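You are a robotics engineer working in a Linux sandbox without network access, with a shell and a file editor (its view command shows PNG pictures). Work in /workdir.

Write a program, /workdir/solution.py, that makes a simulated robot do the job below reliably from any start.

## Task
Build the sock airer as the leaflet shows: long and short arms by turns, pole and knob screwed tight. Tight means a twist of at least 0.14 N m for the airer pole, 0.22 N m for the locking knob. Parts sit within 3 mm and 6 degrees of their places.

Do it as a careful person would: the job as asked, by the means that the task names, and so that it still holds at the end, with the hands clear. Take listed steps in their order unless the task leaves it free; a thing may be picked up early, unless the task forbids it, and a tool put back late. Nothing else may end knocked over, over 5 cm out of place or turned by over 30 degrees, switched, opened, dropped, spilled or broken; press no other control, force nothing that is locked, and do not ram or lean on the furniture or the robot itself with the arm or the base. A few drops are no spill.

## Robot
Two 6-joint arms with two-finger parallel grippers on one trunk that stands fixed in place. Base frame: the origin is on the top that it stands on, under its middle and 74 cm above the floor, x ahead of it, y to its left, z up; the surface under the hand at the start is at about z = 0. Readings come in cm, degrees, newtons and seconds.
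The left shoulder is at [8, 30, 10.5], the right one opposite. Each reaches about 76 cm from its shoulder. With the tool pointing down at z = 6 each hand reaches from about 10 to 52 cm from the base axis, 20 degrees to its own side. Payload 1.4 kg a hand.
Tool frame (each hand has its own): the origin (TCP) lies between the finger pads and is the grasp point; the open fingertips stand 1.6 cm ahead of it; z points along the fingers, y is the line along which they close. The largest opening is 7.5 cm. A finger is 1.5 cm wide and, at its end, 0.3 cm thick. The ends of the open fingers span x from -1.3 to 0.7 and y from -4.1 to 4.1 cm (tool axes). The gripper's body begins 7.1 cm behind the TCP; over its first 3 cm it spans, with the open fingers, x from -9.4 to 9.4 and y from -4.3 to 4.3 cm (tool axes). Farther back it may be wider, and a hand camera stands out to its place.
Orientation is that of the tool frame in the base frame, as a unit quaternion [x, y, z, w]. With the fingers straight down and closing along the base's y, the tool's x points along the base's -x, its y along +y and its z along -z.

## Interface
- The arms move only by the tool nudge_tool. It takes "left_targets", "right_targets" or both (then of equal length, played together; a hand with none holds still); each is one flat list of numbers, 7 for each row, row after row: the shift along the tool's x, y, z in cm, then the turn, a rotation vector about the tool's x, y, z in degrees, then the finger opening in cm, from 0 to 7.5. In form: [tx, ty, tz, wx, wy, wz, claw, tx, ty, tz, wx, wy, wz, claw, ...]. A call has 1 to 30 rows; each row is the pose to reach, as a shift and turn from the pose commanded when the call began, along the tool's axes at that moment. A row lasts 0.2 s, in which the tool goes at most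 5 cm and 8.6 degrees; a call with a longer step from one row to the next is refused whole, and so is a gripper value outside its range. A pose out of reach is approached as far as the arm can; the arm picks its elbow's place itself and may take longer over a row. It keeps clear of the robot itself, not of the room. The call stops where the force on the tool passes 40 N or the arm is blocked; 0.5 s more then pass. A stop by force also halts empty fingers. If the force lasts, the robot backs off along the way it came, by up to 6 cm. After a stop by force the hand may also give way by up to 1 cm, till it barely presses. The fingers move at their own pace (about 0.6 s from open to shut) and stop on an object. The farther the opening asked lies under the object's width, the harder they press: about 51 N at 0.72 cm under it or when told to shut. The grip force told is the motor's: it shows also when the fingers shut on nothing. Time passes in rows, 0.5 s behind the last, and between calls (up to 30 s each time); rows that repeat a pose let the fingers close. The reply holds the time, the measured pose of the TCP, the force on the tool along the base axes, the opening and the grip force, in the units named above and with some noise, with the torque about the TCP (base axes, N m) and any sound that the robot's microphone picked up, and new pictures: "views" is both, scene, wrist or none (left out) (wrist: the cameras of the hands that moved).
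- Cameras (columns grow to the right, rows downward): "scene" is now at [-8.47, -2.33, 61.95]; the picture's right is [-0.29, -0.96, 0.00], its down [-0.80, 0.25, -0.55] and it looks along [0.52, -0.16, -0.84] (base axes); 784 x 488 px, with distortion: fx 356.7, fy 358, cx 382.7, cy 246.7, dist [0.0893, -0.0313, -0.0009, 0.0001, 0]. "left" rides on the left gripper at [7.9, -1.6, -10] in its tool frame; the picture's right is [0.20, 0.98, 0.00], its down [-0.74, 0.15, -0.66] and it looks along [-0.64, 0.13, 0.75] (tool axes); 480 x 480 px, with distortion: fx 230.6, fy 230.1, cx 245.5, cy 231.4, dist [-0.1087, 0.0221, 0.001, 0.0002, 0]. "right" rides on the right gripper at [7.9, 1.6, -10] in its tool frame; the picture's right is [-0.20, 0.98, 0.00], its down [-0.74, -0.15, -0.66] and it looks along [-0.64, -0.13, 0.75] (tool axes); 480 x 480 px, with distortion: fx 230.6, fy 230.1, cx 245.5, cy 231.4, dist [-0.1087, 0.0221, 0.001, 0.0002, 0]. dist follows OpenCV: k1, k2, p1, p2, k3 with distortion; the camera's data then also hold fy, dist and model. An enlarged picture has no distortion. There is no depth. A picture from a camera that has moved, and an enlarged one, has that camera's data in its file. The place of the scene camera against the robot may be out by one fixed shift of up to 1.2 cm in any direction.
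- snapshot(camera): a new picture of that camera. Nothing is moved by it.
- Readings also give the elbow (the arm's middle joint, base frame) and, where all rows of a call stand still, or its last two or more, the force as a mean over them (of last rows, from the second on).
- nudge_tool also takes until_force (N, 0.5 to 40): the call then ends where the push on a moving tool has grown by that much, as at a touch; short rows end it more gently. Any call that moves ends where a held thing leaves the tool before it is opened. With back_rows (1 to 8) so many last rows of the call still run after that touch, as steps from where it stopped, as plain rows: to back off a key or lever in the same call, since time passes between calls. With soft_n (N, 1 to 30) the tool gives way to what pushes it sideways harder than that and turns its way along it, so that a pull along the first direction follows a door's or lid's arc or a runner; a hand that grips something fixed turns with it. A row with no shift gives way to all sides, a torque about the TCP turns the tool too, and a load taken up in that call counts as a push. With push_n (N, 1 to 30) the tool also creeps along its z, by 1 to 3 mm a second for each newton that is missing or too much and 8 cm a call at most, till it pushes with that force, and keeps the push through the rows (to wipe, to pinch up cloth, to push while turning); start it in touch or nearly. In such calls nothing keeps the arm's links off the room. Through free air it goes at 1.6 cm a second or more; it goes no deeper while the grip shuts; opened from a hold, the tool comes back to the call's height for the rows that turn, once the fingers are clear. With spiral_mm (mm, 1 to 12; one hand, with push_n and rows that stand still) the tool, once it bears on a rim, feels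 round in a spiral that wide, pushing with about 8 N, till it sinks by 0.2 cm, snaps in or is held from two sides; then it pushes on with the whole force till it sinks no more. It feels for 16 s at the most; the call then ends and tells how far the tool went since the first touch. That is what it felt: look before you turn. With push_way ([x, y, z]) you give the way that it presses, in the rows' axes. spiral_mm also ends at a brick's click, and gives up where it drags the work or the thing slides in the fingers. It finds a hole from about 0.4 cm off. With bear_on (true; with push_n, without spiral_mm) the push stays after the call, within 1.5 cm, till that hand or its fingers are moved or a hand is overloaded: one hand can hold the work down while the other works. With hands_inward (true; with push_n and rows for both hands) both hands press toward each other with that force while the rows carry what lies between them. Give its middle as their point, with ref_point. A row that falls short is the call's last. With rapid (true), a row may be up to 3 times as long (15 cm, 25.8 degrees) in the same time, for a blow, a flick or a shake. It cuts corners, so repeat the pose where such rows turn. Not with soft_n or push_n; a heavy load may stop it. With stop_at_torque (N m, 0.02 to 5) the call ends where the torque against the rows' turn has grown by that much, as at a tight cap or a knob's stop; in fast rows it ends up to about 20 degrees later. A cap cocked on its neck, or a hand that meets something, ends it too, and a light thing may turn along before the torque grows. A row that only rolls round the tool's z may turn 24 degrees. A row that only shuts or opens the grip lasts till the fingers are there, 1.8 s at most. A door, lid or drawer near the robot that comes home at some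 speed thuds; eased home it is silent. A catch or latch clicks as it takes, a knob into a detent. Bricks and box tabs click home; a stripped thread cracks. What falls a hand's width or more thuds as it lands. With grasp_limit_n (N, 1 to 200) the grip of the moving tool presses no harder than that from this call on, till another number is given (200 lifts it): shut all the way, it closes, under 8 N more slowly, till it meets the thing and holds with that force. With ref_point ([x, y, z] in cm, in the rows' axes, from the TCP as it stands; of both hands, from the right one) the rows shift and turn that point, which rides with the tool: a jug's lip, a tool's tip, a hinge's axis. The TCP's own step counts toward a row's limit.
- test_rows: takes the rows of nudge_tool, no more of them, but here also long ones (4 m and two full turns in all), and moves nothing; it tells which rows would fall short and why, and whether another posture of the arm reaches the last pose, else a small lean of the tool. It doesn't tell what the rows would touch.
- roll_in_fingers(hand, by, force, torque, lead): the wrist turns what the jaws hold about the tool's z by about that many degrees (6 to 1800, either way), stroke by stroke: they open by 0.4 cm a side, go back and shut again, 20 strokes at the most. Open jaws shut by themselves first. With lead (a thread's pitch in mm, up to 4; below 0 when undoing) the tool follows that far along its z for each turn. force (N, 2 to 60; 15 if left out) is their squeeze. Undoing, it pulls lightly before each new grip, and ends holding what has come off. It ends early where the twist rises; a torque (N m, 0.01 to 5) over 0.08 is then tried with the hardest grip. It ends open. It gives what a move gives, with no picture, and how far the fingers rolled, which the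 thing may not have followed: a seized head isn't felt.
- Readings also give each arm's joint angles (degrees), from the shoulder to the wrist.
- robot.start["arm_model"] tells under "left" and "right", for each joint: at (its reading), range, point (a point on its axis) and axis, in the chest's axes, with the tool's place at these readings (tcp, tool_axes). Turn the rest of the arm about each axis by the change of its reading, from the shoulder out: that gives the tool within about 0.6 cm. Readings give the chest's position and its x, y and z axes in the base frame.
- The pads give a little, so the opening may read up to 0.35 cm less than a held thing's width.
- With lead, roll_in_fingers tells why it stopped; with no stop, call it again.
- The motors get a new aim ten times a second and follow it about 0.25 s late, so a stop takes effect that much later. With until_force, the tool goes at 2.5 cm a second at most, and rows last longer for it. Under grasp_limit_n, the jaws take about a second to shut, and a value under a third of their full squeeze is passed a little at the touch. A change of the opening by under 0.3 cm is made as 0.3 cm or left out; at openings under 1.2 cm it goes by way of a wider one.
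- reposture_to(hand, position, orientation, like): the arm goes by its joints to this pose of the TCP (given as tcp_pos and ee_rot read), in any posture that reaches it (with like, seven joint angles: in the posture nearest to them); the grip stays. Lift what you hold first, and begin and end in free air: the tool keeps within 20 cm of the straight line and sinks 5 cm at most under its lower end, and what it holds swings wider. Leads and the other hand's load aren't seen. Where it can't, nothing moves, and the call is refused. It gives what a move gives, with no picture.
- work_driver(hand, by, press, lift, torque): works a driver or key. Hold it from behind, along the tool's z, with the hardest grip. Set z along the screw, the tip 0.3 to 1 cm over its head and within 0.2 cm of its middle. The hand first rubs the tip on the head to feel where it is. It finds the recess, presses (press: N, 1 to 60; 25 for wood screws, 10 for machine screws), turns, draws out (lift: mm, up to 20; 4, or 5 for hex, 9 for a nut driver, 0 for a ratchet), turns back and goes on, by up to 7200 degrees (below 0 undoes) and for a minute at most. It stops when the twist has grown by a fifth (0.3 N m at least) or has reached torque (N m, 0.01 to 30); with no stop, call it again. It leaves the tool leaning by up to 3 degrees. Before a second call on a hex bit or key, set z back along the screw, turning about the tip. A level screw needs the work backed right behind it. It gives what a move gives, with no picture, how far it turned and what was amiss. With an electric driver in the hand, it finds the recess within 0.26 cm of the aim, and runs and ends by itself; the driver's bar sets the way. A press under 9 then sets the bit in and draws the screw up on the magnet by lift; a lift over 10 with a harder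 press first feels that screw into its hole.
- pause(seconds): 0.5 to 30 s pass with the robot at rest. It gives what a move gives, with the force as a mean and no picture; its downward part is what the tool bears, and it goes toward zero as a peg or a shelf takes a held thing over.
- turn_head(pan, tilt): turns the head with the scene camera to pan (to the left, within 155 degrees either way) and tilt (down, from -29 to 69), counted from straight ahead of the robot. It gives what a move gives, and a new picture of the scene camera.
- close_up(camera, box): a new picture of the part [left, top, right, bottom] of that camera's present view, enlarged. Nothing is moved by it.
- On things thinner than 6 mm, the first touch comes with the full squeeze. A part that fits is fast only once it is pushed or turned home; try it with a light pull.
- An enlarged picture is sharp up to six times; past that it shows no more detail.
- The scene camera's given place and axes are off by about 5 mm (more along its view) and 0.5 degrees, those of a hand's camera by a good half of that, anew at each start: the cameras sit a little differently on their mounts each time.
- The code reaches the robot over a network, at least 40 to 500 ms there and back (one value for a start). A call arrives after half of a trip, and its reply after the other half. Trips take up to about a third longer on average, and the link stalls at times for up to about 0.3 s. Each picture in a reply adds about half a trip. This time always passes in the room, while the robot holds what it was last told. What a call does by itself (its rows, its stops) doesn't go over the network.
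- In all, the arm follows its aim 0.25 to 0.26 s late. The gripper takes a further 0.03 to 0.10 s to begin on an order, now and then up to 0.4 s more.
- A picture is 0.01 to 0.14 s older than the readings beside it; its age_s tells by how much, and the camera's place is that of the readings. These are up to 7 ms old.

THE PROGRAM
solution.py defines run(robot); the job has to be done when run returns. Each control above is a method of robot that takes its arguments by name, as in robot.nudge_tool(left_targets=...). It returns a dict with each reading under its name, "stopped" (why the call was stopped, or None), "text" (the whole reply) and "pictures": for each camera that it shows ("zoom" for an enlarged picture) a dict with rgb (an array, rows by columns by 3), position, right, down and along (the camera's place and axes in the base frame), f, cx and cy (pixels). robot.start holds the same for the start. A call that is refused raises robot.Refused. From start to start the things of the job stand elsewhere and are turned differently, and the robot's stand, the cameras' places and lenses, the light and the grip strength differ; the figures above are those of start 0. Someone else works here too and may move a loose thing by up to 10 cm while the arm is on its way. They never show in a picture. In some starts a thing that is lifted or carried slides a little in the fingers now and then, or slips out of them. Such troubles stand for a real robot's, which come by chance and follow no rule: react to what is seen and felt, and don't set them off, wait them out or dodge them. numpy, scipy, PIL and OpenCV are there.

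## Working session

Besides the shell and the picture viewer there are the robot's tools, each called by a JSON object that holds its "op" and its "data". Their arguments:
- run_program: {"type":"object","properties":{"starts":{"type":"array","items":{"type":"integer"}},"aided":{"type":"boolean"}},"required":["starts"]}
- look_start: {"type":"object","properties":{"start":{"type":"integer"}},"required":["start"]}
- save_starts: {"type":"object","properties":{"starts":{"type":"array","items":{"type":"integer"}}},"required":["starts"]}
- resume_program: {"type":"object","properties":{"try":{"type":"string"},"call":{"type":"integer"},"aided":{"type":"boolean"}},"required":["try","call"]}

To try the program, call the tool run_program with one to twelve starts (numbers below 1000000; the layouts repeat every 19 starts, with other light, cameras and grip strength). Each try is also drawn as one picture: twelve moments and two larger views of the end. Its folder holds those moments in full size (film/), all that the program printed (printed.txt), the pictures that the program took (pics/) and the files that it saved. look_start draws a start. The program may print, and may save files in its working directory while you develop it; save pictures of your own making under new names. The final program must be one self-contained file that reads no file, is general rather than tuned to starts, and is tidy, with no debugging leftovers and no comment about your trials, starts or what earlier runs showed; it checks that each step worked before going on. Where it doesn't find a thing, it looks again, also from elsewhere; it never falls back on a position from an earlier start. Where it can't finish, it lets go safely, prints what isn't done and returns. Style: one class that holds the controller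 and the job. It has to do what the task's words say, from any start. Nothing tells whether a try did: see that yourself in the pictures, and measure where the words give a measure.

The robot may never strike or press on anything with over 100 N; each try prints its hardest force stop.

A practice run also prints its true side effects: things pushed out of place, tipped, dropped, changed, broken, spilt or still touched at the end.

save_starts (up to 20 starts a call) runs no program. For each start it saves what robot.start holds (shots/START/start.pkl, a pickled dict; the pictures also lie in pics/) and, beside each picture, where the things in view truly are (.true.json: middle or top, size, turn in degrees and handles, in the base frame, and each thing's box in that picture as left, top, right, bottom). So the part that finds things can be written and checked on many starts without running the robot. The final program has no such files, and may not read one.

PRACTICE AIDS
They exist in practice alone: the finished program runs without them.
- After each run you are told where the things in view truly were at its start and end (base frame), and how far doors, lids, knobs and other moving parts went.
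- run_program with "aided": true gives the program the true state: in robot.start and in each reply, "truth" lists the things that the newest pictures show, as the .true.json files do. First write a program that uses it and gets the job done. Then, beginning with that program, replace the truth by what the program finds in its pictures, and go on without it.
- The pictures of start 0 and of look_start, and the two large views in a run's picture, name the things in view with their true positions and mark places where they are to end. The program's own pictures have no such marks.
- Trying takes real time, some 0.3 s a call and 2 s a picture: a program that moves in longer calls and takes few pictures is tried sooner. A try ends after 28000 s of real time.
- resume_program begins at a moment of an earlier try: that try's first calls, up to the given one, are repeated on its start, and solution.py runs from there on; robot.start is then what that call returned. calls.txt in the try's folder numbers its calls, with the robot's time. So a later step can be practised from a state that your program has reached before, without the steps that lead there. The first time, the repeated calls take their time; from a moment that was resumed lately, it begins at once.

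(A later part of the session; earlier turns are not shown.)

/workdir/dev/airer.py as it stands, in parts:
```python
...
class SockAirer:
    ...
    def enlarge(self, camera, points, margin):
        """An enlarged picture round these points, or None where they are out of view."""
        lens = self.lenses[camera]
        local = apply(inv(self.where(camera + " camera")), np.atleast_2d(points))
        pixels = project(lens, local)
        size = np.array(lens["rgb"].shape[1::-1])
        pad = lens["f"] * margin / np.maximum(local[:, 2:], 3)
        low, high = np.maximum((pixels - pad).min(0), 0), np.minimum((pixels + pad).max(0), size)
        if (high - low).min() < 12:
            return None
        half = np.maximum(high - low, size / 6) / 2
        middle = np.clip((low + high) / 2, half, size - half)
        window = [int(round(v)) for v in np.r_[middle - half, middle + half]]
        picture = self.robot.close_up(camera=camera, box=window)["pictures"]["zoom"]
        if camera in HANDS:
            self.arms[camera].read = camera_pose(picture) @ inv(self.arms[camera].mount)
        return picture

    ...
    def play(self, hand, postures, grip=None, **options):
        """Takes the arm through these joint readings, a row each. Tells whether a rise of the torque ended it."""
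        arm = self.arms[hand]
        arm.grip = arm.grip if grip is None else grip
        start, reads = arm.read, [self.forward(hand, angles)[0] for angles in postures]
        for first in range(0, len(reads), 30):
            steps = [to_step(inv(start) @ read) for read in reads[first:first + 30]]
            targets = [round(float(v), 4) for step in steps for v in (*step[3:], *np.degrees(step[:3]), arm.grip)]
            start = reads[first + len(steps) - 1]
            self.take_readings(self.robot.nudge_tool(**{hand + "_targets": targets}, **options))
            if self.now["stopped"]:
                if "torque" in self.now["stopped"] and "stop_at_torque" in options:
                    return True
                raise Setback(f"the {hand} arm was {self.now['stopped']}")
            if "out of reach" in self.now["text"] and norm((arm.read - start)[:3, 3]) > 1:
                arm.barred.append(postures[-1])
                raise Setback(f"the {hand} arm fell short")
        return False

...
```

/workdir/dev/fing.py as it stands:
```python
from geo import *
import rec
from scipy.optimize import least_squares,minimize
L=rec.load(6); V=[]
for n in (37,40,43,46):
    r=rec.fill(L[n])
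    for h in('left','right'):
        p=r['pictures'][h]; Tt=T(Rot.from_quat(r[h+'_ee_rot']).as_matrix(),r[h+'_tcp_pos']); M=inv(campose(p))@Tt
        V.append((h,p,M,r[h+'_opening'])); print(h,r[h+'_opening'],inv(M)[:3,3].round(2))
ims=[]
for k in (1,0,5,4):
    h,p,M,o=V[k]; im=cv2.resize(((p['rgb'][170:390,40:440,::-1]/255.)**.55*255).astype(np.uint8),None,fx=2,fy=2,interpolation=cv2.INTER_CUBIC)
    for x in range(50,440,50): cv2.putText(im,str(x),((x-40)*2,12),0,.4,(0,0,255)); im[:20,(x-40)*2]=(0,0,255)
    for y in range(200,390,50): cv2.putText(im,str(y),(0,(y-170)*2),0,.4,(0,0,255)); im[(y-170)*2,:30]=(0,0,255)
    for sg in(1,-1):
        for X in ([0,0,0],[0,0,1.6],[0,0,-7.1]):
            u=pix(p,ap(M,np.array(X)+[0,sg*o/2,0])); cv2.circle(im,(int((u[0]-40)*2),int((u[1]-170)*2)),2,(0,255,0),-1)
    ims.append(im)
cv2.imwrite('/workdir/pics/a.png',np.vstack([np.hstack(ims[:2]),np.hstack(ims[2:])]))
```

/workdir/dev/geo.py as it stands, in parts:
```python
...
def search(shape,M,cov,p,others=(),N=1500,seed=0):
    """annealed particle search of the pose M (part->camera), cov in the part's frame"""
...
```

```bash
cd /workdir/runs; head -3 052_start221/calls.txt; sed -n 430,560p 052_start221/calls.txt | awk '{printf "%s; ", $0}' | sed 's/nudge_tool/N/g; s/close_up/C/g' | cut -c1-4000; echo; ls 052_start221/pics | grep -v zoom | grep png | tr '\n' ' '; echo;  ls 052_start223/pics | grep -v zoom | grep png | tr '\n' ' '; cat ../dev/sol_dev.py
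```

```text
1 2.7 s nudge_tool
2 8.3 s nudge_tool
3 9.6 s turn_head
430 615.6 s C; 431 615.9 s C; 432 616.1 s C; 433 616.6 s snapshot; 434 616.9 s C; 435 620.0 s N; 436 629.2 s N; 437 632.4 s N; 438 632.5 s C; 439 634.5 s N; 440 634.7 s C; 441 636.2 s N; 442 637.6 s N; 443 639.7 s N; 444 639.8 s C; 445 645.4 s N; 446 645.5 s C; 447 645.8 s C; 448 646.1 s C; 449 646.5 s C; 450 649.1 s N; 451 649.2 s C; 452 649.4 s C; 453 651.8 s N; 454 652.6 s N; 455 653.4 s N; 456 654.2 s N; 457 655.1 s N; 458 655.9 s N; 459 656.7 s N; 460 657.5 s N; 461 658.9 s N; 462 659.0 s C; 463 659.2 s C; 464 662.1 s N; 465 662.2 s C; 466 662.4 s C; 467 665.2 s N; 468 666.8 s N; 469 667.0 s C; 470 667.1 s C; 471 670.0 s N; 472 674.3 s N; 473 674.4 s C; 474 676.4 s N; 475 676.5 s C; 476 678.1 s N; 477 679.0 s N; 478 680.8 s N; 479 682.8 s N; 480 682.9 s C; 481 688.1 s N; 482 688.2 s C; 483 688.5 s C; 484 690.6 s N; 485 690.7 s C; 486 690.9 s C; 487 693.3 s N; 488 694.1 s N; 489 695.0 s N; 490 696.4 s N; 491 696.5 s C; 492 696.7 s C; 493 702.5 s N; 494 703.9 s N; 495 704.0 s C; 496 708.3 s N; 497 709.5 s N; 498 713.3 s N; 499 714.8 s N; 500 717.8 s N; 501 719.0 s N; 502 724.0 s N; 503 725.0 s N; 504 728.0 s N; 505 729.3 s N; 506 733.5 s N; 507 734.3 s N; 508 737.3 s N; 509 738.7 s N; 510 742.2 s N; 511 743.2 s N; 512 746.2 s N; 513 747.6 s N; 514 750.6 s N; 515 751.6 s N; 516 754.7 s N; 517 755.9 s N; 518 760.1 s N; 519 761.1 s N; 520 764.2 s N; 521 765.4 s N; 522 770.8 s N; 523 771.8 s N; 524 774.9 s N; 525 776.1 s N; 526 780.7 s N; 527 781.7 s N; 528 784.7 s N; 529 786.0 s N; 530 790.2 s N; 531 791.4 s N; 532 794.4 s N; 533 795.6 s N; 534 800.2 s N; 535 801.3 s N; 536 801.4 s C; 537 805.3 s N; 538 806.7 s N; 539 810.1 s N; 540 811.1 s N; 541 814.2 s N; 542 815.6 s N; 543 819.9 s N; 544 820.9 s N;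 545 823.9 s N; 546 825.3 s N; 547 829.5 s N; 548 830.5 s N; 549 833.6 s N; 550 834.8 s N; 551 839.5 s N; 552 840.5 s N; 553 843.5 s N; 554 844.8 s N; 555 847.8 s N; 556 848.8 s N; 557 851.8 s N; 558 853.1 s N; 559 856.5 s N; 560 857.5 s N; 

000_left.png 000_right.png 000_scene.png 004_scene.png 021_scene.png 437_scene.png 449_scene.png 466_scene.png 477_scene.png 
000_left.png 000_right.png 000_scene.png 004_scene.png 023_scene.png 457_scene.png 469_scene.png 483_scene.png 496_scene.png import sys; sys.path.insert(0,'/workdir/dev')
from dbg import *
def run(robot): whole(Dev(Rec(robot)))
```

```bash
cd /workdir/runs; f=$(ls 052_start221/pics/*.png | awk -F/ '{n=substr($3,1,3)+0; if(n>=437 && n<=482) print}'); echo $f | wc -w; python - $f <<'E'
import sys,cv2,numpy as np
def m(fs,out):
    ims=[]
    for f in fs:
        im=cv2.imread(f); s=210/max(im.shape[:2]); im=cv2.resize(im,None,fx=s,fy=s,interpolation=cv2.INTER_AREA)
        c=np.zeros((210,210,3),np.uint8); c[:im.shape[0],:im.shape[1]]=im; cv2.putText(c,f.split('/')[-1][:3],(4,14),0,0.5,(0,255,255),1); ims.append(c)
    while len(ims)%7: ims.append(ims[0]*0)
    cv2.imwrite(out,np.vstack([np.hstack(ims[i:i+7]) for i in range(0,len(ims),7)]))
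m(sys.argv[1:],'/tmp/m221.png')
import glob
m([f for f in sorted(glob.glob('052_start223/pics/*.png')) if 457<=int(f.split('/')[-1][:3])<=502],'/tmp/m223.png')
E
```

```text
31
```

View /tmp/m221.png

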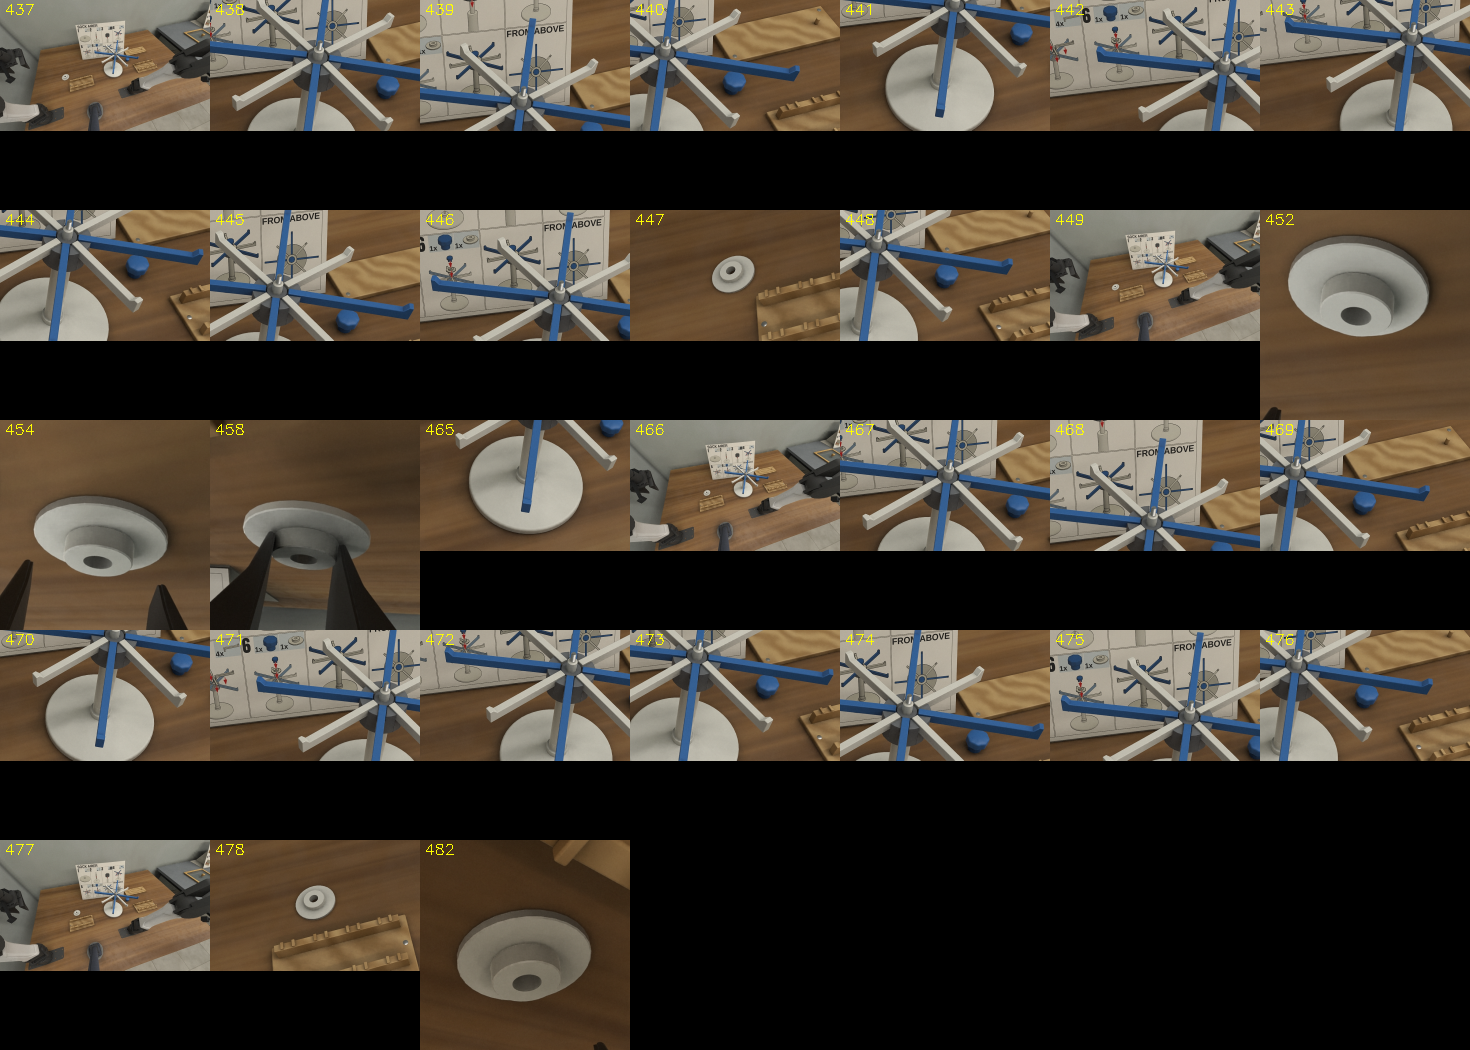

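View /tmp/m223.png

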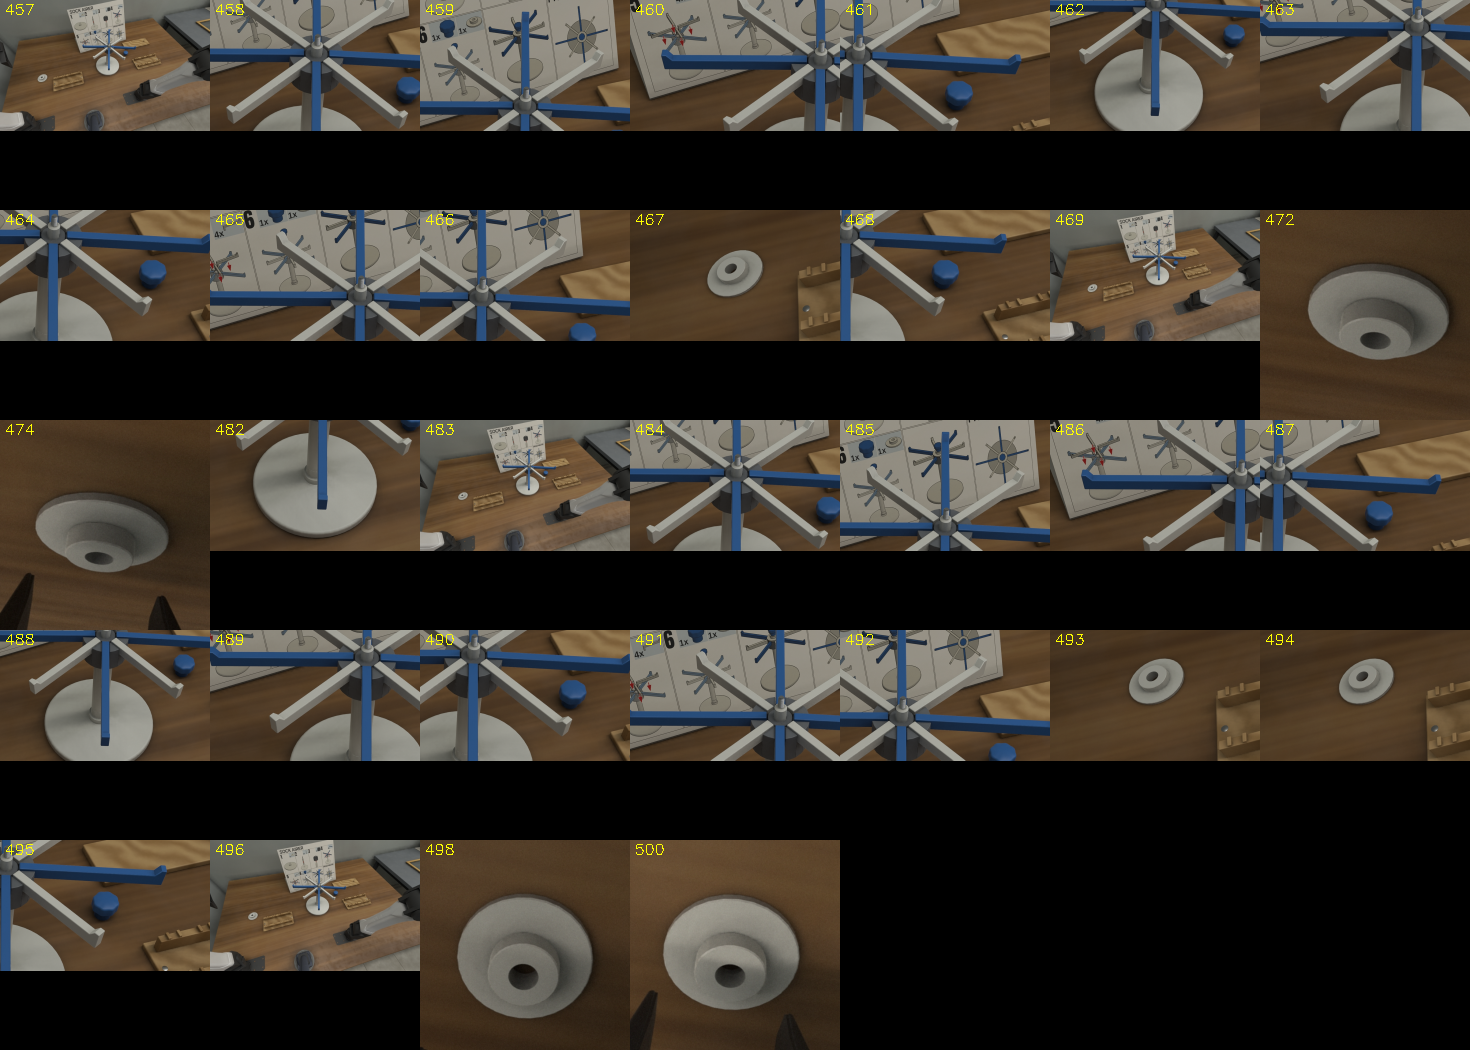

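```bash
cd /workdir; python - <<'E'
import re
src=open('solution.py').read()
def show(n):
    m=re.search(r'^( *)def '+n+r'\(.*?(?=^\1def |^class |^# -----|\Z)',src,re.S|re.M); print(m.group(0))
print(re.findall(r'    def (\w+)',src))
for n in ['make_holds','pick']: show(n)
E
```

```text
['add', 'pixels', 'ramp', '__init__', 'add_arm', 'read_pose', 'forward', 'joint_errors', 'unfold', 'wrist_of', 'inverse', 'sample_stances', 'base_error', 'bearing', 'add_state', 'loosen', 'mistrust', 'belief', 'believe', 'state', 'put', 'forget', 'frame', 'where', 'relation', 'solve', 'screens', 'edges_of', 'lock_on', 'fit', 'enlarge', 'look', 'take_readings', 'play', 'pace', 'move', 'held', 'gripper', 'body', 'gauge', 'gaps', 'route', 'free', 'advance', 'travel', 'set_grip', 'park', 'face', 'snapshot', 'outlooks', 'covered', 'rests', 'sightings', 'tint', 'coloured', 'ends', 'refute', 'evidence', 'turn_over', 'weigh', 'identify', 'take_stock', 'find', 'survey', 'spot', 'recognise', 'read_hub', 'away', 'ease', 'clears', 'apart', 'detour', 'choose', 'pads', 'relocate', 'close_on', 'pick', 'grips', 'sees_hold', 'check_hold', 'ready', 'grasp', 'withdraw', 'free_places', 'carry', 'lower', 'stand', 'put_away', 'set_down', 'meeting', 'exchange', 'hand_over', 'fetch', 'reach_line', 'over', 'offset', 'mounted', 'settle', 'agreement', 'watch', 'creep', 'start_in', 'push_home', 'twist', 'screw_grip', 'stroke', 'regrip', 'tighten', 'screw', 'aside', 'pocket', 'swing', 'turn_hub', 'make_room', 'present_pocket', 'seated', 'mount', 'retreat', 'verify', 'review', 'recover', 'next_part', 'distance', 'build', 'finish']
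def make_holds(kind):
    """All ways to hold a part, each with the tool's pose on it. From a proper one it can be fitted."""
    how, holds = HANDLING[kind], []

    def add(pads, depth, width, gape, cost, proper=False):
        tool = pads @ shift(z=-depth)
        holds.append(SimpleNamespace(pose=tool, approach=tool, depth=depth, width=width, gape=gape,
                                     cost=cost, proper=proper))

    for (rank, tilt), along in product(enumerate(how.tilts), (0, 0.8) if kind in ARM_LENGTH else (0,)):
        for yaw in range(0, 360, 360 if kind in ARM_LENGTH else 45 if kind == "hub" else 15):
            add(shift(along) @ tool_pose(how.point, yaw, tilt), how.depth, how.width, how.gape, rank / 10 + along, True)
    for height, depth, width, least, most in SPARE_HOLDS.get(kind, ()):
        for tilt, yaw in product({*range(least, most + 1, 10)}, range(0, 360, 15)):
            for sign in (1, -1) if tilt % 180 else (1,):
                add(tool_pose((0, 0, height), yaw, sign * tilt), depth, width, min(width + 1.7, OPEN),
                    0.2 * (sign < 0))
    if kind in ARM_LENGTH:
        stations = [x for x in (2.0, 4.4, 6.5, 8.2, 9.0, 12.0) if x < ARM_LENGTH[kind] - 1.7]
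        for x, roll, yaw, tilt in product(stations, range(0, 360, 90), (0, 180), (-30, -15, 0, 15, 30, 42)):
            width, thickness = (ARM_BAR, ARM_WIDTH) if roll % 180 else (ARM_WIDTH, ARM_BAR)
            add(shift(x, 0, -ARM_BAR / 2) @ turn("x", roll) @ tool_pose((0, 0, 0), yaw, tilt),
                1.72 - thickness / 2 + 0.5 * np.tan(np.radians(abs(tilt))), width, width + 1.8,
                abs(tilt) / 100 + abs(x - 6.5) / 30)
    return holds



    def pick(self, hand, name, hold):
        """Takes a part from where it lies, or from the other hand."""
        giver = self.parts[name].parent
        if giver is None:
            self.park(OTHER[hand])
        self.arms[hand].hold = hold
        goal = self.where(name) @ hold.approach
        self.travel(hand, self.away(hand, goal, 8), hold.gape)
        for back in (3, 0):
            if not self.recognise(name, hand, [np.zeros(6), sigmas(2, 4, 1.0, 0.5)]):
                if giver:
                    raise Setback(f"the {name} isn't in the {giver} hand as it was")
                return self.relocate(hand, name)
            planned, goal = goal, self.where(name) @ hold.approach
            turned = norm(to_step(inv(planned) @ goal)[:3]) > 0.5
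            if turned or back and self.ease(hand, goal, self.gauge(hand, [name, giver]), hold.gape) < -0.3:
                print(f"The {name} has to be taken another way.")
                return
            self.move(hand, self.away(hand, goal, back), speed=1.2)
        self.close_on(hand, name, goal)
        seen = self.relation(hand, name)[0]
        held = turn("z", 0 if name in ARMS else wrap(tool_yaw(seen) - tool_yaw(hold.pose))) @ hold.pose
        slid = to_step(inv(held) @ seen) * [0, 1, 0, 1, 0, 1]
        self.put(name, hand, inv(held @ from_step(slid)), sigmas(0.3, 0.3, 0.02, 0.02))
        self.seats.pop(name, None)
        self.refuted.clear()
        self.loosen(name, [0, 0.03, 0, 0.1, 0, 0.1], self.pads(hand, name))
        if giver:
            self.withdraw(giver)
        else:
            here, up = self.where(hand), HANDLING[kind_of(name)].clear if self.where(name)[2, 3] > 15 else 1.5
            self.move(hand, self.away(hand, here, up=up), self.away(hand, here, 4, up), speed=1.0)
        self.check_hold(hand, name)
```

```bash
cd /workdir/runs; for f in $(grep -l "pick cover left from None" 0[34]*/dev.txt); do grep -A9 "pick cover left from None" $f | grep -E "pick cover left|left dev|missed|Setback" | cut -c1-190 | sed "s|^|${f%%/*} |"; done | head -70
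```

```text
035_start165 -- pick cover left from None mid [42.6 -3.1  0.5] lean 0 low -0.1 x [ 1.   -0.    0.01] hold [0.1 0.6 2.1] tilt 40 
035_start165 [572] at cover left dev [-0.08  0.03  0.1 ] [-0.  -0.4 -0.1] sd 0.10 F[-5.5, 4.2, -0.8] Tz -0.08 o4.7 g0.0 
035_start165 [573] shut cover left dev [-0.04  0.08  0.11] [-0.1 -0.3 -0.1] sd 0.10 F[-2.5, 0.7, 0.6] Tz -0.01 o2.88 g35.9 
035_start165 [577] held cover left dev [-0.06  0.03  0.19] [-0.1 -0.6 -0.1] sd 0.08 F[0.1, -0.1, -3.3] Tz 0.05 o2.88 g36.5 
035_start166 -- pick cover left from None mid [36.3 27.2  0.6] lean 0 low -0.0 x [ 1. -0.  0.] hold [-0.5  0.   2.1] tilt 35 proper
035_start166 [618] at cover left dev [-0.27 -0.06  0.09] [-0.2 -0.9  0.2] sd 0.15 F[2.2, -0.8, 1.8] Tz 0.0 o4.52 g0.0 
035_start166 [619] shut cover left dev [-0.24 -0.22  0.06] [ 0.  -1.   0.2] sd 0.15 F[1.0, 0.2, 3.4] Tz -0.02 o2.85 g39.3 
035_start166 [621] held cover left dev [-0.13  0.   -0.02] [ 0.1 -1.   0.1] sd 0.10 F[-0.6, 0.4, -2.6] Tz -0.06 o2.85 g38.4 
035_start166 PRINT Setback: injected drop.
035_start167 -- pick cover left from None mid [ 37.  -14.6   0.7] lean 0 low 0.1 x [ 1. -0.  0.] hold [0.3 0.5 2.1] tilt 40 
035_start167 [578] at cover left dev [ 0.12 -0.05 -0.05] [0.  0.5 0.2] sd 0.12 F[-6.9, 4.0, 3.7] Tz 0.0 o4.7 g0.1 
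035_start167 [579] shut cover left dev [ 0.16 -0.14 -0.05] [0.2 0.6 0.2] sd 0.12 F[6.1, -3.5, 7.6] Tz -0.15 o2.82 g32.4 
035_start167 [581] held cover left dev [ 0.13 -0.01 -0.09] [0.1 0.3 0.1] sd 0.08 F[3.5, -3.3, -1.4] Tz 0.03 o2.82 g32.5 
035_start171 -- pick cover left from None mid [43.3 -0.5  0.5] lean 0 low -0.1 x [ 1. -0.  0.] hold [-0.1  0.6  2.1] tilt 40 
035_start171 [619] at cover left dev [ 0.01  0.13 -0.1 ] [ 0.1 -0.4  0.3] sd 0.11 F[-5.5, 4.1, 0.9] Tz -0.08 o4.71 g0.1 
035_start171 [620] shut cover left dev [-0.17  0.26  0.03] [-0.4 -0.9  0.2] sd 0.11 F[-1.7, 2.2, 0.1] Tz 0.0 o2.88 g40.6 
035_start171 [624] held cover left dev [-0.15  0.01  0.04] [-0.1 -0.9 -0.1] sd 0.08 F[5.1, -2.7, -0.5] Tz 0.04 o2.88 g40.2 
035_start173 -- pick cover left from None mid [39.7 26.8  0.6] lean 0 low -0.1 x [ 1. -0.  0.] hold [-0.5  0.   2.1] tilt 35 proper
035_start173 [664] at cover left dev [0.02 0.08 0.05] [ 0.   0.1 -0.2] sd 0.10 F[-3.4, 0.5, 0.5] Tz 0.03 o4.49 g0.0 
035_start173 [665] shut cover left dev [-0.07  0.02  0.15] [ 0.3 -0.   0. ] sd 0.10 F[-3.5, 0.5, -0.3] Tz 0.0 o2.88 g33.4 
035_start173 [667] held cover left dev [-0.04  0.    0.08] [0.1 0.1 0.2] sd 0.07 F[-0.5, 0.5, -2.9] Tz -0.03 o2.88 g33.3 
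042_start178 -- pick cover left from None mid [48.  13.7  0.6] lean 0 low -0.0 x [ 1. -0.  0.] hold [-0.3  0.1  2.2] tilt 20  
042_start178 [418] at cover left dev [ 0.04 -0.08  0.04] [ 0.3 -0.2  0.3] sd 0.23 F[-1.5, 1.7, 1.2] Tz -0.04 o4.72 g0.2 
042_start178 [419] shut cover left dev [ 0.03 -0.1   0.02] [ 0.2 -0.3  0.6] sd 0.24 F[1.2, 0.0, 3.7] Tz -0.02 o2.84 g38.3 
042_start178 [423] held cover left dev [0.02 0.01 0.04] [0.3 0.  0.5] sd 0.12 F[2.4, -1.1, -0.9] Tz -0.05 o2.84 g38.5 
042_start183 -- pick cover left from None mid [31.5 18.7  0.6] lean 0 low -0.0 x [ 1. -0.  0.] hold [-0.1  0.1  2.3] tilt 10  
042_start183 [508] at cover left dev [-0.07  0.09 -0.04] [-0.3 -0.1  0. ] sd 0.24 F[3.0, -0.8, 4.0] Tz -0.06 o4.7 g0.1 
042_start183 [509] shut cover left dev [-0.07 -0.01 -0.04] [ 0.2 -0.1 -0. ] sd 0.24 F[1.3, -0.5, 2.9] Tz -0.01 o2.89 g35.1 
042_start183 [511] held cover left dev [-0.07 -0.   -0.02] [ 0.  -0.1  0. ] sd 0.12 F[-0.2, -0.3, -2.1] Tz 0.03 o2.89 g35.3 
042_start183 [513] held cover left dev [-0.07 -0.   -0.03] [ 0.  -0.1  0. ] sd 0.12 F[2.5, -2.7, 1.3] Tz 0.02 o2.89 g34.7 
042_start184 -- pick cover left from None mid [41.9 -3.   0.6] lean 0 low -0.0 x [ 1. -0.  0.] hold [0.1 0.6 2.1] tilt 40  
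042_start184 [440] at cover left dev [-0.07  0.02 -0.13] [-0.2 -0.2 -0.2] sd 0.24 F[5.5, -0.8, 3.1] Tz -0.01 o4.69 g0.1 
042_start184 [441] shut cover left dev [-0.15  0.01 -0.08] [-0.4 -0.4 -0.4] sd 0.24 F[0.3, 1.5, 2.7] Tz 0.02 o2.9 g36.9 
042_start184 [445] held cover left dev [-0.1   0.   -0.09] [-0.3 -0.7 -0.5] sd 0.12 F[-0.3, -0.4, -2.8] Tz 0.02 o2.9 g36.2 
042_start185 -- pick cover left from None mid [36.1 26.8  0.6] lean 0 low -0.0 x [ 1. -0.  0.] hold [-0.5  0.   2.1] tilt 35 proper 
042_start185 [419] at cover left dev [-0.12  0.01 -0.04] [ 0.1 -0.4  0.4] sd 0.25 F[-0.8, 1.2, 4.1] Tz -0.02 o4.5 g0.2 
042_start185 [420] shut cover left dev [-0.28  0.08  0.03] [-0.1 -0.5 -0. ] sd 0.25 F[-1.4, -0.2, -0.3] Tz 0.01 o2.88 g34.1 
042_start185 [422] held cover left dev [-0.2   0.   -0.01] [-0.  -0.5 -0. ] sd 0.12 F[0.0, 0.9, -3.2] Tz -0.08 o2.88 g35.0 
042_start185 [424] held cover left dev [-0.2  -0.   -0.02] [-0.  -0.3 -0. ] sd 0.13 F[-0.3, 0.8, -0.8] Tz 0.03 o2.88 g34.6 
048_start201 -- pick cover left from None mid [42.7 -5.8  0.6] lean 0 low -0.0 x [ 1. -0.  0.] hold [0.3 0.5 2.1] tilt 40  
048_start201 [470] at cover left dev [-0.09  0.09  0.02] [-0.4  0.2 -0.1] sd 0.13 F[-1.7, 2.5, -0.1] Tz 0.01 o4.71 g0.1 
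048_start201 [471] shut cover left dev [-0.08  0.15  0.03] [-0.4  0.1  0.1] sd 0.13 F[-8.9, 5.3, 0.8] Tz 0.02 o2.74 g36.1 
048_start201 [475] held cover left dev [ 0.09 -0.   -0.11] [-0.2 -0.4 -0.1] sd 0.09 F[-3.1, 1.1, -2.6] Tz 0.0 o2.74 g36.1 
048_start203 -- pick cover left from None mid [42.1 -3.1  0.5] lean 1 low -0.2 x [ 1.   -0.    0.01] hold [0.1 0.6 2.1] tilt 40  
048_start203 [663] at cover left dev [ 0.02 -0.01  0.04] [ 0.1 -0.2 -0.1] sd 0.12 F[-5.4, 4.3, -0.1] Tz -0.02 o4.71 g0.0 
048_start203 [664] shut cover left dev [0.05 0.09 0.03] [-0.1  0.  -0.3] sd 0.12 F[2.1, -1.4, 2.3] Tz 0.01 o2.9 g32.4 
048_start203 [668] held cover left dev [0.06 0.01 0.08] [-0.1  0.  -0.3] sd 0.08 F[0.6, -1.0, -2.9] Tz 0.03 o2.9 g32.2 
048_start204 -- pick cover left from None mid [34.8 27.2  0.6] lean 0 low -0.1 x [ 1. -0.  0.] hold [-0.5  0.   2.1] tilt 35 proper 
048_start204 [648] at cover left dev [-0.01 -0.   -0.07] [-0.4 -0.3  0.1] sd 0.09 F[-2.3, 0.1, 1.2] Tz 0.0 o4.5 g0.1 
048_start204 [649] shut cover left dev [-0.09  0.07  0.01] [-0.4 -0.1  0.2] sd 0.09 F[0.9, -0.5, -0.2] Tz -0.02 o2.86 g34.3 
048_start204 [653] held cover left dev [-0.   -0.01  0.05] [-0.2 -0.1  0.1] sd 0.06 F[0.7, -0.1, -2.9] Tz -0.03 o2.86 g34.3 
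048_start209 -- pick cover left from None mid [42.4 -1.8  0.6] lean 0 low -0.0 x [ 1. -0.  0.] hold [0.  0.6 2.1] tilt 40  
048_start209 [568] at cover left dev [0.04 0.12 0.1 ] [-0.1 -0.   0.1] sd 0.14 F[6.0, -2.9, 0.2] Tz -0.03 o4.71 g0.1 
048_start209 [569] shut cover left dev [0.09 0.02 0.11] [-0.2  0.1 -0.2] sd 0.14 F[-0.8, 1.4, 0.8] Tz -0.02 o2.76 g39.3 
048_start209 [571] held cover left dev [ 0.06 -0.    0.15] [-0.2 -0.2 -0.2] sd 0.10 F[2.3, -2.1, -1.4] Tz 0.04 o2.76 g40.0 
048_start209 [573] held cover left dev [ 0.06 -0.    0.15] [-0.2 -0.3 -0.2] sd 0.10 F[3.7, -3.0, 0.8] Tz -0.1 o2.76 g39.2 
048_start211 -- pick cover left from None mid [39.2 27.6  0.6] lean 0 low -0.0 x [ 1. -0.  0.] hold [-0.5  0.   2.1] tilt 35 proper 
048_start211 [509] at cover left dev [ 0.08  0.08 -0.02] [-0.4 -0.3 -0.3] sd 0.22 F[-1.3, -1.0, 2.0] Tz 0.03 o4.52 g0.1 
048_start211 [510] shut cover left dev [ 0.05  0.05 -0.  ] [-0.2 -0.3 -0.2] sd 0.22 F[0.6, -0.2, -0.6] Tz 0.01 o2.89 g33.1 
048_start211 [514] held cover left dev [ 0.04 -0.   -0.01] [-0.1 -0.4 -0.2] sd 0.12 F[2.5, -1.4, -1.9] Tz -0.04 o2.89 g32.9 
048_start211 -- pick cover left from None mid [28.  14.1  2.2] lean 152 low 0.9 x [-0.89 -0.02 -0.46] hold [-0.3  0.  -0.8] tilt 160  
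048_start211 [559] at cover left dev [0.03 0.04 0.05] [-0.2 -0.2  0. ] sd 0.14 F[-1.3, 0.1, 1.9] Tz 0.03 o7.5 g0.1 
048_start211 [560] shut cover left dev [0.04 0.05 0.08] [-0.2 -0.1  0. ] sd 0.15 F[-0.8, 0.1, -0.3] Tz 0.0 o5.54 g34.0 
048_start211 [562] held cover left dev [ 0.07 -0.    0.07] [-0.1  1.4  0.1] sd 0.10 F[0.8, -0.2, -1.9] Tz 0.0 o5.53 g33.1 
048_start211 [564] held cover left dev [ 0.13 -0.01  0.04] [-0.1 -0.9  0.1] sd 0.10 F[-1.6, 0.3, 2.0] Tz 0.04 o5.54 g33.4 
```

```bash
cd /workdir; cat > /tmp/show.py <<'E'
import re,sys
src=open('/workdir/dev/airer.py').read()
for n in sys.argv[1:]:
    m=re.search(r'^( *)def '+n+r'\(.*?(?=^\1def |^class |^# -----|\Z)',src,re.S|re.M); print(m.group(0).rstrip()+'\n')
E
python /tmp/show.py close_on grips sees_hold check_hold away choose relation add_arm __init__ gripper; cat /tmp/sub.py; sed -n 90,200p dev/dbg.py
```

```text
    def close_on(self, hand, name, goal):
        """Trims the hand's pose, without pressing on what the part lies on, and shuts the fingers."""
        arm = self.arms[hand]
        for _ in range(2):
            miss = to_step(inv(goal) @ self.where(hand))
            touching = self.parts[name].parent is None and self.now[hand + "_contact_force"][2] > 6.5
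            if touching and norm(miss[:3]) > 0.06:
                arm.barred.append(arm.angles)
                raise Setback(f"something holds the {hand} hand off the {name}")
            if touching:
                goal[2, 3] = self.where(hand)[2, 3] + 0.15
            if touching or norm(miss[3:]) > 0.17:
                self.move(hand, goal)
        self.note_state("at", name, hand)
        if abs(self.set_grip(hand, 0, 40) - arm.hold.width) > 0.4:
            for hold in self.holds[kind_of(name)]:
                hold.cost += norm((hold.pose - arm.hold.pose)[:3, 2:]) < 0.3
            raise Setback(f"the {hand} hand missed the {name}")
        self.note_state("shut", name, hand)

    def grips(self, hand):
        return self.now[hand + "_grip_force"] > 8 and self.now[hand + "_opening"] > 0.5

    def sees_hold(self, hand, name):
        """Looks how a part lies in the fingers. Tells whether it could be made out."""
        slides = np.outer([0.1, 0.6, 1.5], [0.02, 0.35, 0.02, 1, 0.1, 1])
        return self.spot(name, hand, slides, need=0.5)

    def check_hold(self, hand, name):
        if not self.grips(hand):
            raise Setback(f"the {name} slipped out of the {hand} hand")
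        if not self.sees_hold(hand, name):
            raise Setback(f"the {name} isn't in the {hand} hand as it was")
        self.note_state("held", name, hand)

    def away(self, hand, goal, back=0.0, up=0.0):
        """goal drawn back along the fingers and raised, leaning outward where the arm is short of reach."""
        plane = upright(goal[:3, 3], self.bearing(hand, goal[:3, 3]))
        places = []
        for rate in (0, 0.7, 1.4, 2.1):
            place = shift(z=up) @ plane @ turn("y", -rate * (back + up)) @ inv(plane) @ goal @ shift(z=-back)
            places.append((self.inverse(hand, place)[1], place))
            if places[-1][0] > 8:
                break
        return max(places, key=lambda p: p[0])[1]

    def choose(self, name, place, proper=False, askew=False):
        """The best hand and hold to take a part from this place, and their ease, if there are any."""
        options, feasible = [], []
        for hand in ["right"] if proper else HANDS:
            gaps, bearing = self.gauge(hand, [name], parked=True), self.bearing(hand, place[:3, 3])
            for hold in self.holds[kind_of(name)]:
                tool = place @ hold.pose
                aside = abs(wrap(tool_yaw(tool) - bearing))
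                handy = tool[2, 2] < -0.5 and aside < 120
                if handy and hold.proper >= proper and self.clears(hand, name, hold, place):
                    options += [(self.detour(hand, name, hold), way.cost + aside / 150, hand, way, gaps)
                                for way in (slanted(hold, place) if askew else [hold])]
        for detour, cost, hand, hold, gaps in sorted(options, key=lambda option: option[:2]):
            if all(detour + cost - 1.5 < sum(other[:2]) for other in feasible):
                ease = self.ease(hand, place @ hold.approach, gaps, hold.gape)
                if ease >= (0.1 if proper else -0.25):
                    feasible.append((detour, cost - ease + 20 * max(0.2 - ease, 0), hand, hold, ease))
        best, least = None, np.inf
        for detour, cost, hand, hold, ease in sorted(feasible, key=lambda option: sum(option[:2]))[:40]:
            exchange = detour == NO_PLAN and self.exchange(hand, name, hold, least - cost)
            detour = exchange.cost if exchange else detour
            if cost + detour < least:
                awkward = askew or detour == NO_PLAN
                best, least = SimpleNamespace(hand=hand, hold=hold, ease=ease - 1.5 * awkward), cost + detour
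        return best if best or proper or askew else self.choose(name, place, askew=True)

    def relation(self, name, viewer):
        """A frame as seen from another, and its step (in its own axes) for each unknown."""
        (part, part_twists), (eye, eye_twists) = self.frame(name), self.frame(viewer)
        return inv(eye) @ part, adjoint(inv(part)) @ (part_twists - eye_twists)

    def add_arm(self, hand):
        """Sets up an arm and its errors. These may be large, but nearly cancel at the fingertips straight ahead."""
        model, chest = self.now["arm_model"][hand], np.array(self.now["chest position"])
        arm = self.arms[hand] = SimpleNamespace(
            zero=np.array(model["at"])[JOINTS], limits=np.array(model["range"])[JOINTS],
            points=np.array(model["point"])[JOINTS] + chest, axes=unit(np.array(model["axis"])[JOINTS]),
            tool=pose(Rotation.from_matrix(np.transpose(model["tool_axes"])).as_matrix(), model["tcp"] + chest),
            angles=np.array(AHEAD), read=self.read_pose(hand), grip=OPEN, hold=None, barred=[])
        arm.limits[2, 0] = 20
        arm.unfolded = self.unfold(hand, arm.tool)
        arm.senses = np.sign(wrap(self.unfold(hand, self.forward(hand, arm.zero + 5)[0]) - arm.unfolded))
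        arm.mount = inv(arm.read) @ camera_pose(self.lenses[hand])
        self.add_state(hand + " base", sigmas(0.8, 0.5, 4, 4))
        self.add_state(hand + " joints", np.radians([0.7, 0.7, 1, 3.5, 3, 3]))
        self.add_state(hand + " gains", np.full(6, 0.007))
        self.add_state(hand + " slack", self.SLACK)
        self.add_state(hand + " mount", sigmas(0.3, 0.3, 0.15, 0.25))
        tips = adjoint(inv(self.forward(hand, arm.angles)[0]))[3:] @ self.frame(hand)[1]
        self.cov = self.solve(self.x, tips, np.eye(3) / 0.55 ** 2, np.zeros(3))
        arm.angles = np.array(self.now[hand + "_joint angles"])[JOINTS]

    def __init__(self, robot):
        self.robot = robot
        self.now = robot.start
        self.lenses = dict(robot.start["pictures"])
        self.shapes = make_shapes()
        self.holds = {kind: make_holds(kind) for kind in HANDLING}
        self.parts = {}
        self.seats = {}
        self.done = set()
        self.refuted = []
        self.slots = {}
        self.x = np.zeros(0)
        self.cov = np.zeros((0, 0))
        self.arms = {}
        for hand in HANDS:
            self.add_arm(hand)
        self.add_state("scene", sigmas(0.5, 0.5, 0.8, 1.0))
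        self.first_cov = self.cov.copy()
        self.stances = self.sample_stances()

    # ------------------------------------------------------------ the arms' geometry

    def gripper(self, hand, opening):
        return gripper_spheres(opening, self.arms[hand].mount[:3, 3])

def sub(p,*pairs):
    p='/workdir/dev/'+p; s=open(p).read()
    for a,b in zip(pairs[::2],pairs[1::2]):
        assert s.count(a)==1,(p,a,s.count(a))
        s=s.replace(a,b)
    open(p,'w').write(s)
def method(p,name,text):
    import re
    p='/workdir/dev/'+p; s=open(p).read()
    m=re.search(r'^    def '+name+r'\(.*?(?=^    def |^    @|^    # ---|\Z)',s,re.S|re.M); assert m,name
    s=s[:m.start()]+(text.strip('\n')+'\n'+('\n' if m.end()<len(s) else '') if text else '')+s[m.end():]
    open(p,'w').write(s)
        s.log('-- put_away',hand,s.held(hand)); return super().put_away(hand)
    def recover(s,afresh=False):
        s.log('== RECOVER',s.why); s.checkpoint(f'rec{s.robot.n}'); super().recover(afresh)
        if s.robot.start.get('truth') is not None:
            for t in s.robot.snapshot(camera='scene').get('truth') or []:
                if 'leaf' not in t['name'] and (t['tilt'] and t['tilt']>4 or kind_of(getattr(s,'cur','pole')) in t['name'] and (s.cur not in ARMS or t['foot_top_z'][0]<1 or 1.3<t['foot_top_z'][0]<16.4)): s.log('   TRUE',t['name'],t['centre'],t['yaw'],t['tilt'],t['foot_top_z'])
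        s.log('   missing',[n for n in ORDER if n not in s.parts],'done',len(s.done))
    hazard=0; drops=0; early=0; fresh=False
    def play(s,hand,postures,grip=None,**o):
        name=s.held(hand)
        if name and s.hazard and s.drops>0 and len(postures)>2 and s.grips(hand) and not s.grips(OTHER[hand]):
            k=int(s.rng.exponential(1/s.hazard*(s.bias.get(kind_of(name),1))))+1
            if len(postures)>11 and s.fresh:
                s.fresh=False
                if s.rng.uniform()<s.early/s.bias.get(kind_of(name),1): k=int(s.rng.integers(4,11))
            if k<len(postures):
                s.drops-=1; super().play(hand,postures[:k]); s.log(f'!! INJECT drop {name}',s.desc(name)); s.set_grip(hand,min(OPEN,s.arms[hand].hold.width+1.5))
                raise Setback('injected drop')
        return super().play(hand,postures,grip,**o)
    why=''
_init=Setback.__init__
def _i(e,*a): Dev.why=a[0]; _init(e,*a)
Setback.__init__=_i
def whole(s,drops=0,hazard=1/60,seed=None,bias={},early=0):
    import time,builtins; t=time.time(); c=time.process_time()
    s.drops,s.hazard,s.bias,s.early=drops,hazard,bias,early; s.rng=np.random.default_rng(seed if seed is not None else abs(hash(os.getcwd()))%99999)
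    import airer
    def pr(*a):
        s.log('PRINT',*a)
        if 'is fitted' not in a[0]: builtins.print(*(x[:110] for x in a))
    airer.print=pr
    try: s.build(); s.finish()
    except Exception:
        print(traceback.format_exc()[-700:]); s.log(traceback.format_exc())
    s.checkpoint('end'); print(f'real {time.time()-t:.0f} cpu {time.process_time()-c:.0f}')
def resume(robot,cases,more=1,calls=400,**k):
    """cases: (run, tag); the one whose time matches is taken"""
    ts=[abs(pickle.load(open(rec.folder(r)+f'/ck_{t.replace(" ","")}.pkl','rb'))[1]['now']['time_s']-robot.start['time_s']) for r,t in cases]
    r,t=cases[int(np.argmin(ts))]; s=Dev.restore(robot,r,t); s.robot.start=robot.start; print(r,t,min(ts))
    s.__dict__.pop('rng',None); goal=len(s.done)+more; n0=s.robot.n; mount=s.mount; first=[t.startswith('rec')]
    class Enough(BaseException): pass
    def m(name):
        if first[0]: first[0]=False; raise Setback('resumed')
        if len(s.done)>=goal or s.robot.n>n0+calls: raise Enough
        return mount(name)
    type(s).mount_=type(s).mount
    class D2(Dev):
        def mount(self,name): return m(name)
    s.__class__=D2
    try: whole(s,**k)
    except Enough: print('enough',sorted(s.done))
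```

```bash
cd /workdir; python /tmp/show.py build fetch grasp set_down lower | head -120
```

```text
    def build(self):
        """Fits part after part, recovering from each setback, till all is done or nothing helps."""
        setbacks, troubled = 0, False
        while len(self.done) < len(ORDER) and setbacks < 10:
            try:
                if "foot" not in self.parts:
                    self.survey()
                elif troubled:
                    self.recover(afresh=setbacks % 4 == 0)
                troubled = False
                name = self.next_part()
                self.mount(name)
                print(f"The {name} is fitted.")
                if name in ARMS and self.done >= set(ARMS):
                    self.review()
                setbacks = 0
            except (Setback, self.robot.Refused) as setback:
                print(f"Setback: {setback}.")
                setbacks, troubled = setbacks + 1, True

    def fetch(self, name):
        """Gets the part into the right hand, held as it has to be for fitting."""
        for _ in range(9):
            if name not in self.parts:
                self.find(name, ORDER)
            hand = self.parts[name].parent
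            if self.ready(name):
                return self.park("left")
            if hand is None:
                choice = self.choose(name, self.where(name))
                if self.make_room(name, choice.ease if choice else -np.inf):
                    continue
                if not choice:
                    self.refute(name)
                    raise Setback(f"neither hand can take the {name}")
                self.pick(choice.hand, name, choice.hold)
            elif not (self.stand(hand, name) or self.hand_over(hand, name)):
                self.put_away(hand)
        raise Setback(f"the {name} can't be got into the right hold")

    # ------------------------------------------------------------ fitting

    def grasp(self, hand):
        """The hand's hold as it has turned out."""
        hold = copy(self.arms[hand].hold)
        hold.pose, hold.proper = self.relation(hand, self.held(hand))[0], False
        return hold

    def set_down(self, hand):
        if not self.stand(hand, self.held(hand)):
            self.put_away(hand)

    def lower(self, hand, name, place, height, **options):
        goal = place @ self.relation(hand, name)[0]
        self.move(hand, self.away(hand, goal, up=1.5), shift(z=height) @ goal, speed=0.6, **options)
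        self.note_state("down", name, None)
```

```bash
cd /workdir; cat dev/fing2.py | head -60; python /tmp/show.py frame project | head -50; grep -n -i "finger" dev/airer.py | cut -c1-150
```

```text
exec(open('fing.py').read().split('ims=[]')[0].replace("; print(h,r[h+'_opening'],inv(M)[:3,3].round(2))",""))
import pickle
def mask(p): 
    g=cv2.GaussianBlur(p['rgb'],(0,0),.7).astype(int); return (g.max(2)<75)
Ms=[mask(v[1])[170:335] for v in V]
def verts(x):
    return np.array([[x[0],0,x[1]],[x[2],0,x[1]],[x[0],x[3],x[1]],[x[2],x[3],x[1]],[x[4],0,x[5]],[x[4],x[6],x[5]],[x[7],0,-6.5],[x[7],x[8],-6.5],[x[9],0,-6.5],[x[9],x[8],-6.5],[x[10],0,x[11]]])
def render(x,v):
    h,p,M,o=v; im=np.zeros((480,480),np.uint8)
    for sg in(1,-1):
        X=(verts(x)+[0,o/2,0])*[1,sg,1]; u=pix(p,ap(M,X))
        cv2.fillConvexPoly(im,cv2.convexHull((u*16).astype(np.int32)),255,cv2.LINE_AA,4)
    return im[170:335]/255.
def cost(x): return sum((np.maximum(m-render(x,v),0)*4+np.maximum(render(x,v)-m,0))[:150].sum() for m,v in zip(Ms,V))
x=np.array([.7,1.6,-.7,.3,.7,-4.5,2.2,.5,2.2,-5,-2,-1])
r=minimize(cost,x,method='Powell',options=dict(maxfev=1500)); print(r.fun,verts(r.x).round(2).tolist())
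cv2.imwrite('/workdir/pics/a.png',np.vstack([np.hstack([np.dstack([Ms[k]*255,render(r.x,V[k])*255,Ms[k]*255]) for k in ks]) for ks in((0,1),(4,5))]).astype(np.uint8))
for i in range(19):
    s=pickle.load(open(f'../shots/{i}/start.pkl','rb')); o=[]
    for h in('left','right'):
        p=s['pictures'][h]; M=inv(campose(p))@T(Rot.from_quat(s[h+'_ee_rot']).as_matrix(),s[h+'_tcp_pos'])
        g=cv2.GaussianBlur(p['rgb'],(0,0),.7).astype(int); 
        o.append((inv(M)[:3,3].round(2).tolist(),p['f']))
        for sg in(1,-1):
            u=pix(p,ap(M,np.array([.5,sg*3.9,1.6]))); a,b=int(u[0]),int(u[1]); w=g[b-14:b+14,a-14:a+14]; m=(w[...,0]<.55*np.percentile(w[...,0],75))
            ys,xs=np.nonzero(m); 
            if len(ys): o.append((np.array([xs[ys<=ys.min()+2].mean()+a-14,ys.min()+b-14])-u).round(0).tolist())
    print(i,*o)
    def frame(self, name):
        """True pose of a hand, camera or part, and its twist for each unknown."""
        twists = np.zeros((6, len(self.x)))
        if name is None:
            return np.eye(4), twists
        if name in HANDS:
            arm, base = self.arms[name], self.base_error(name)
            tool, points, axes = self.forward(name, arm.angles + self.joint_errors(name, arm.angles))
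            joints = adjoint(base) @ np.vstack([axes.T, np.cross(points, axes).T])
            twists[:, self.slots[name + " base"]] = adjoint(base @ shift(*arm.points[0]))
            twists[:, self.slots[name + " joints"]] = joints
            twists[:, self.slots[name + " gains"]] = joints * np.radians(arm.angles - arm.zero)
            before, own = base @ tool @ inv(self.forward(name, arm.angles)[0]) @ arm.read, name + " slack"
        elif name == "scene camera":
            before, own = camera_pose(self.lenses["scene"]), "scene"
        elif name.endswith(" camera"):
            hand = name.split()[0]
            before, twists = self.frame(hand)
            before, own = before @ self.arms[hand].mount, hand + " mount"
        else:
            before, twists = self.frame(self.parts[name].parent)
            before, own = before @ self.parts[name].pose, name
        result = before @ from_step(self.state(own))
        twists[:, self.slots[own]] = adjoint(result)
        return result, twists

def project(picture, points):
    """Pixels of points given in the camera's frame."""
    depth = np.maximum(points[..., 2], 0.1)
    x, y = points[..., 0] / depth, points[..., 1] / depth
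    if "dist" in picture:
        k1, k2, p1, p2, _ = picture["dist"]
        r2 = np.minimum(x * x + y * y, 3)
        gain = 1 + k1 * r2 + k2 * r2 * r2
        x, y = (x * gain + 2 * p1 * x * y + p2 * (r2 + 2 * x * x),
                y * gain + p1 * (r2 + 2 * y * y) + 2 * p2 * x * y)
    return np.stack([picture["f"] * x + picture["cx"], picture.get("fy", picture["f"]) * y + picture["cy"]], -1)

152:    """Fingers down, swung forward by tilt toward the heading yaw, closing across it."""
320:    """The fingers and the gripper's body in the tool frame, a little oversize."""
321:    finger = np.array([[0.9, -0.05, 1.8], [-1.0, -0.05, 1.8], [0.9, 0.35, 1.8], [-1.0, 0.35, 1.8],
324:    return [hull(finger), hull(finger * [1, -1, 1]), box((-9, 0.9), (-5, 5), (-16, -5.9))]
328:    """Spheres round the fingers (the first 20), the gripper's body and its camera, in the tool frame."""
329:    finger = np.array([[0.4, 0.15, 1.3, 0.3], [-0.5, 0.15, 1.3, 0.3], [0.2, 0.3, 0.2, 0.5], [-1.0, 0.3, 0.1, 0.5],
335:    return np.vstack([finger, finger * [1, -1, 1, 1], body, stalk, [-4.4, 0, -12.3, 3.2], [-4.4, 0, -16.6, 3.3]])
375:    """Ways to come at a hold askew. A narrow, loose part turns into line as the fingers shut."""
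634:        """Sets up an arm and its errors. These may be large, but nearly cancel at the fingertips straight ahead."""
1338:        """goal drawn back along the fingers and raised, leaning outward where the arm is short of reach."""
1380:        camera_dip, _, finger_rise = (lie @ hold.pose)[2, :3]
1381:        return RETAKE if camera_dip < 0.55 and finger_rise < 0.25 and self.clears(hand, name, hold, lie) else NO_PLAN
1421:        """Trims the hand's pose, without pressing on what the part lies on, and shuts the fingers."""
1478:        """Looks how a part lies in the fingers. Tells whether it could be made out."""
1553:        """Lays the held part on free bench from just above it, with the fingers pointing down."""
1705:            raise Setback(f"the {name} has slid too far in the fingers")
1817:        """Turns the hub clockwise by an arm that lies loosely between the fingers."""
```

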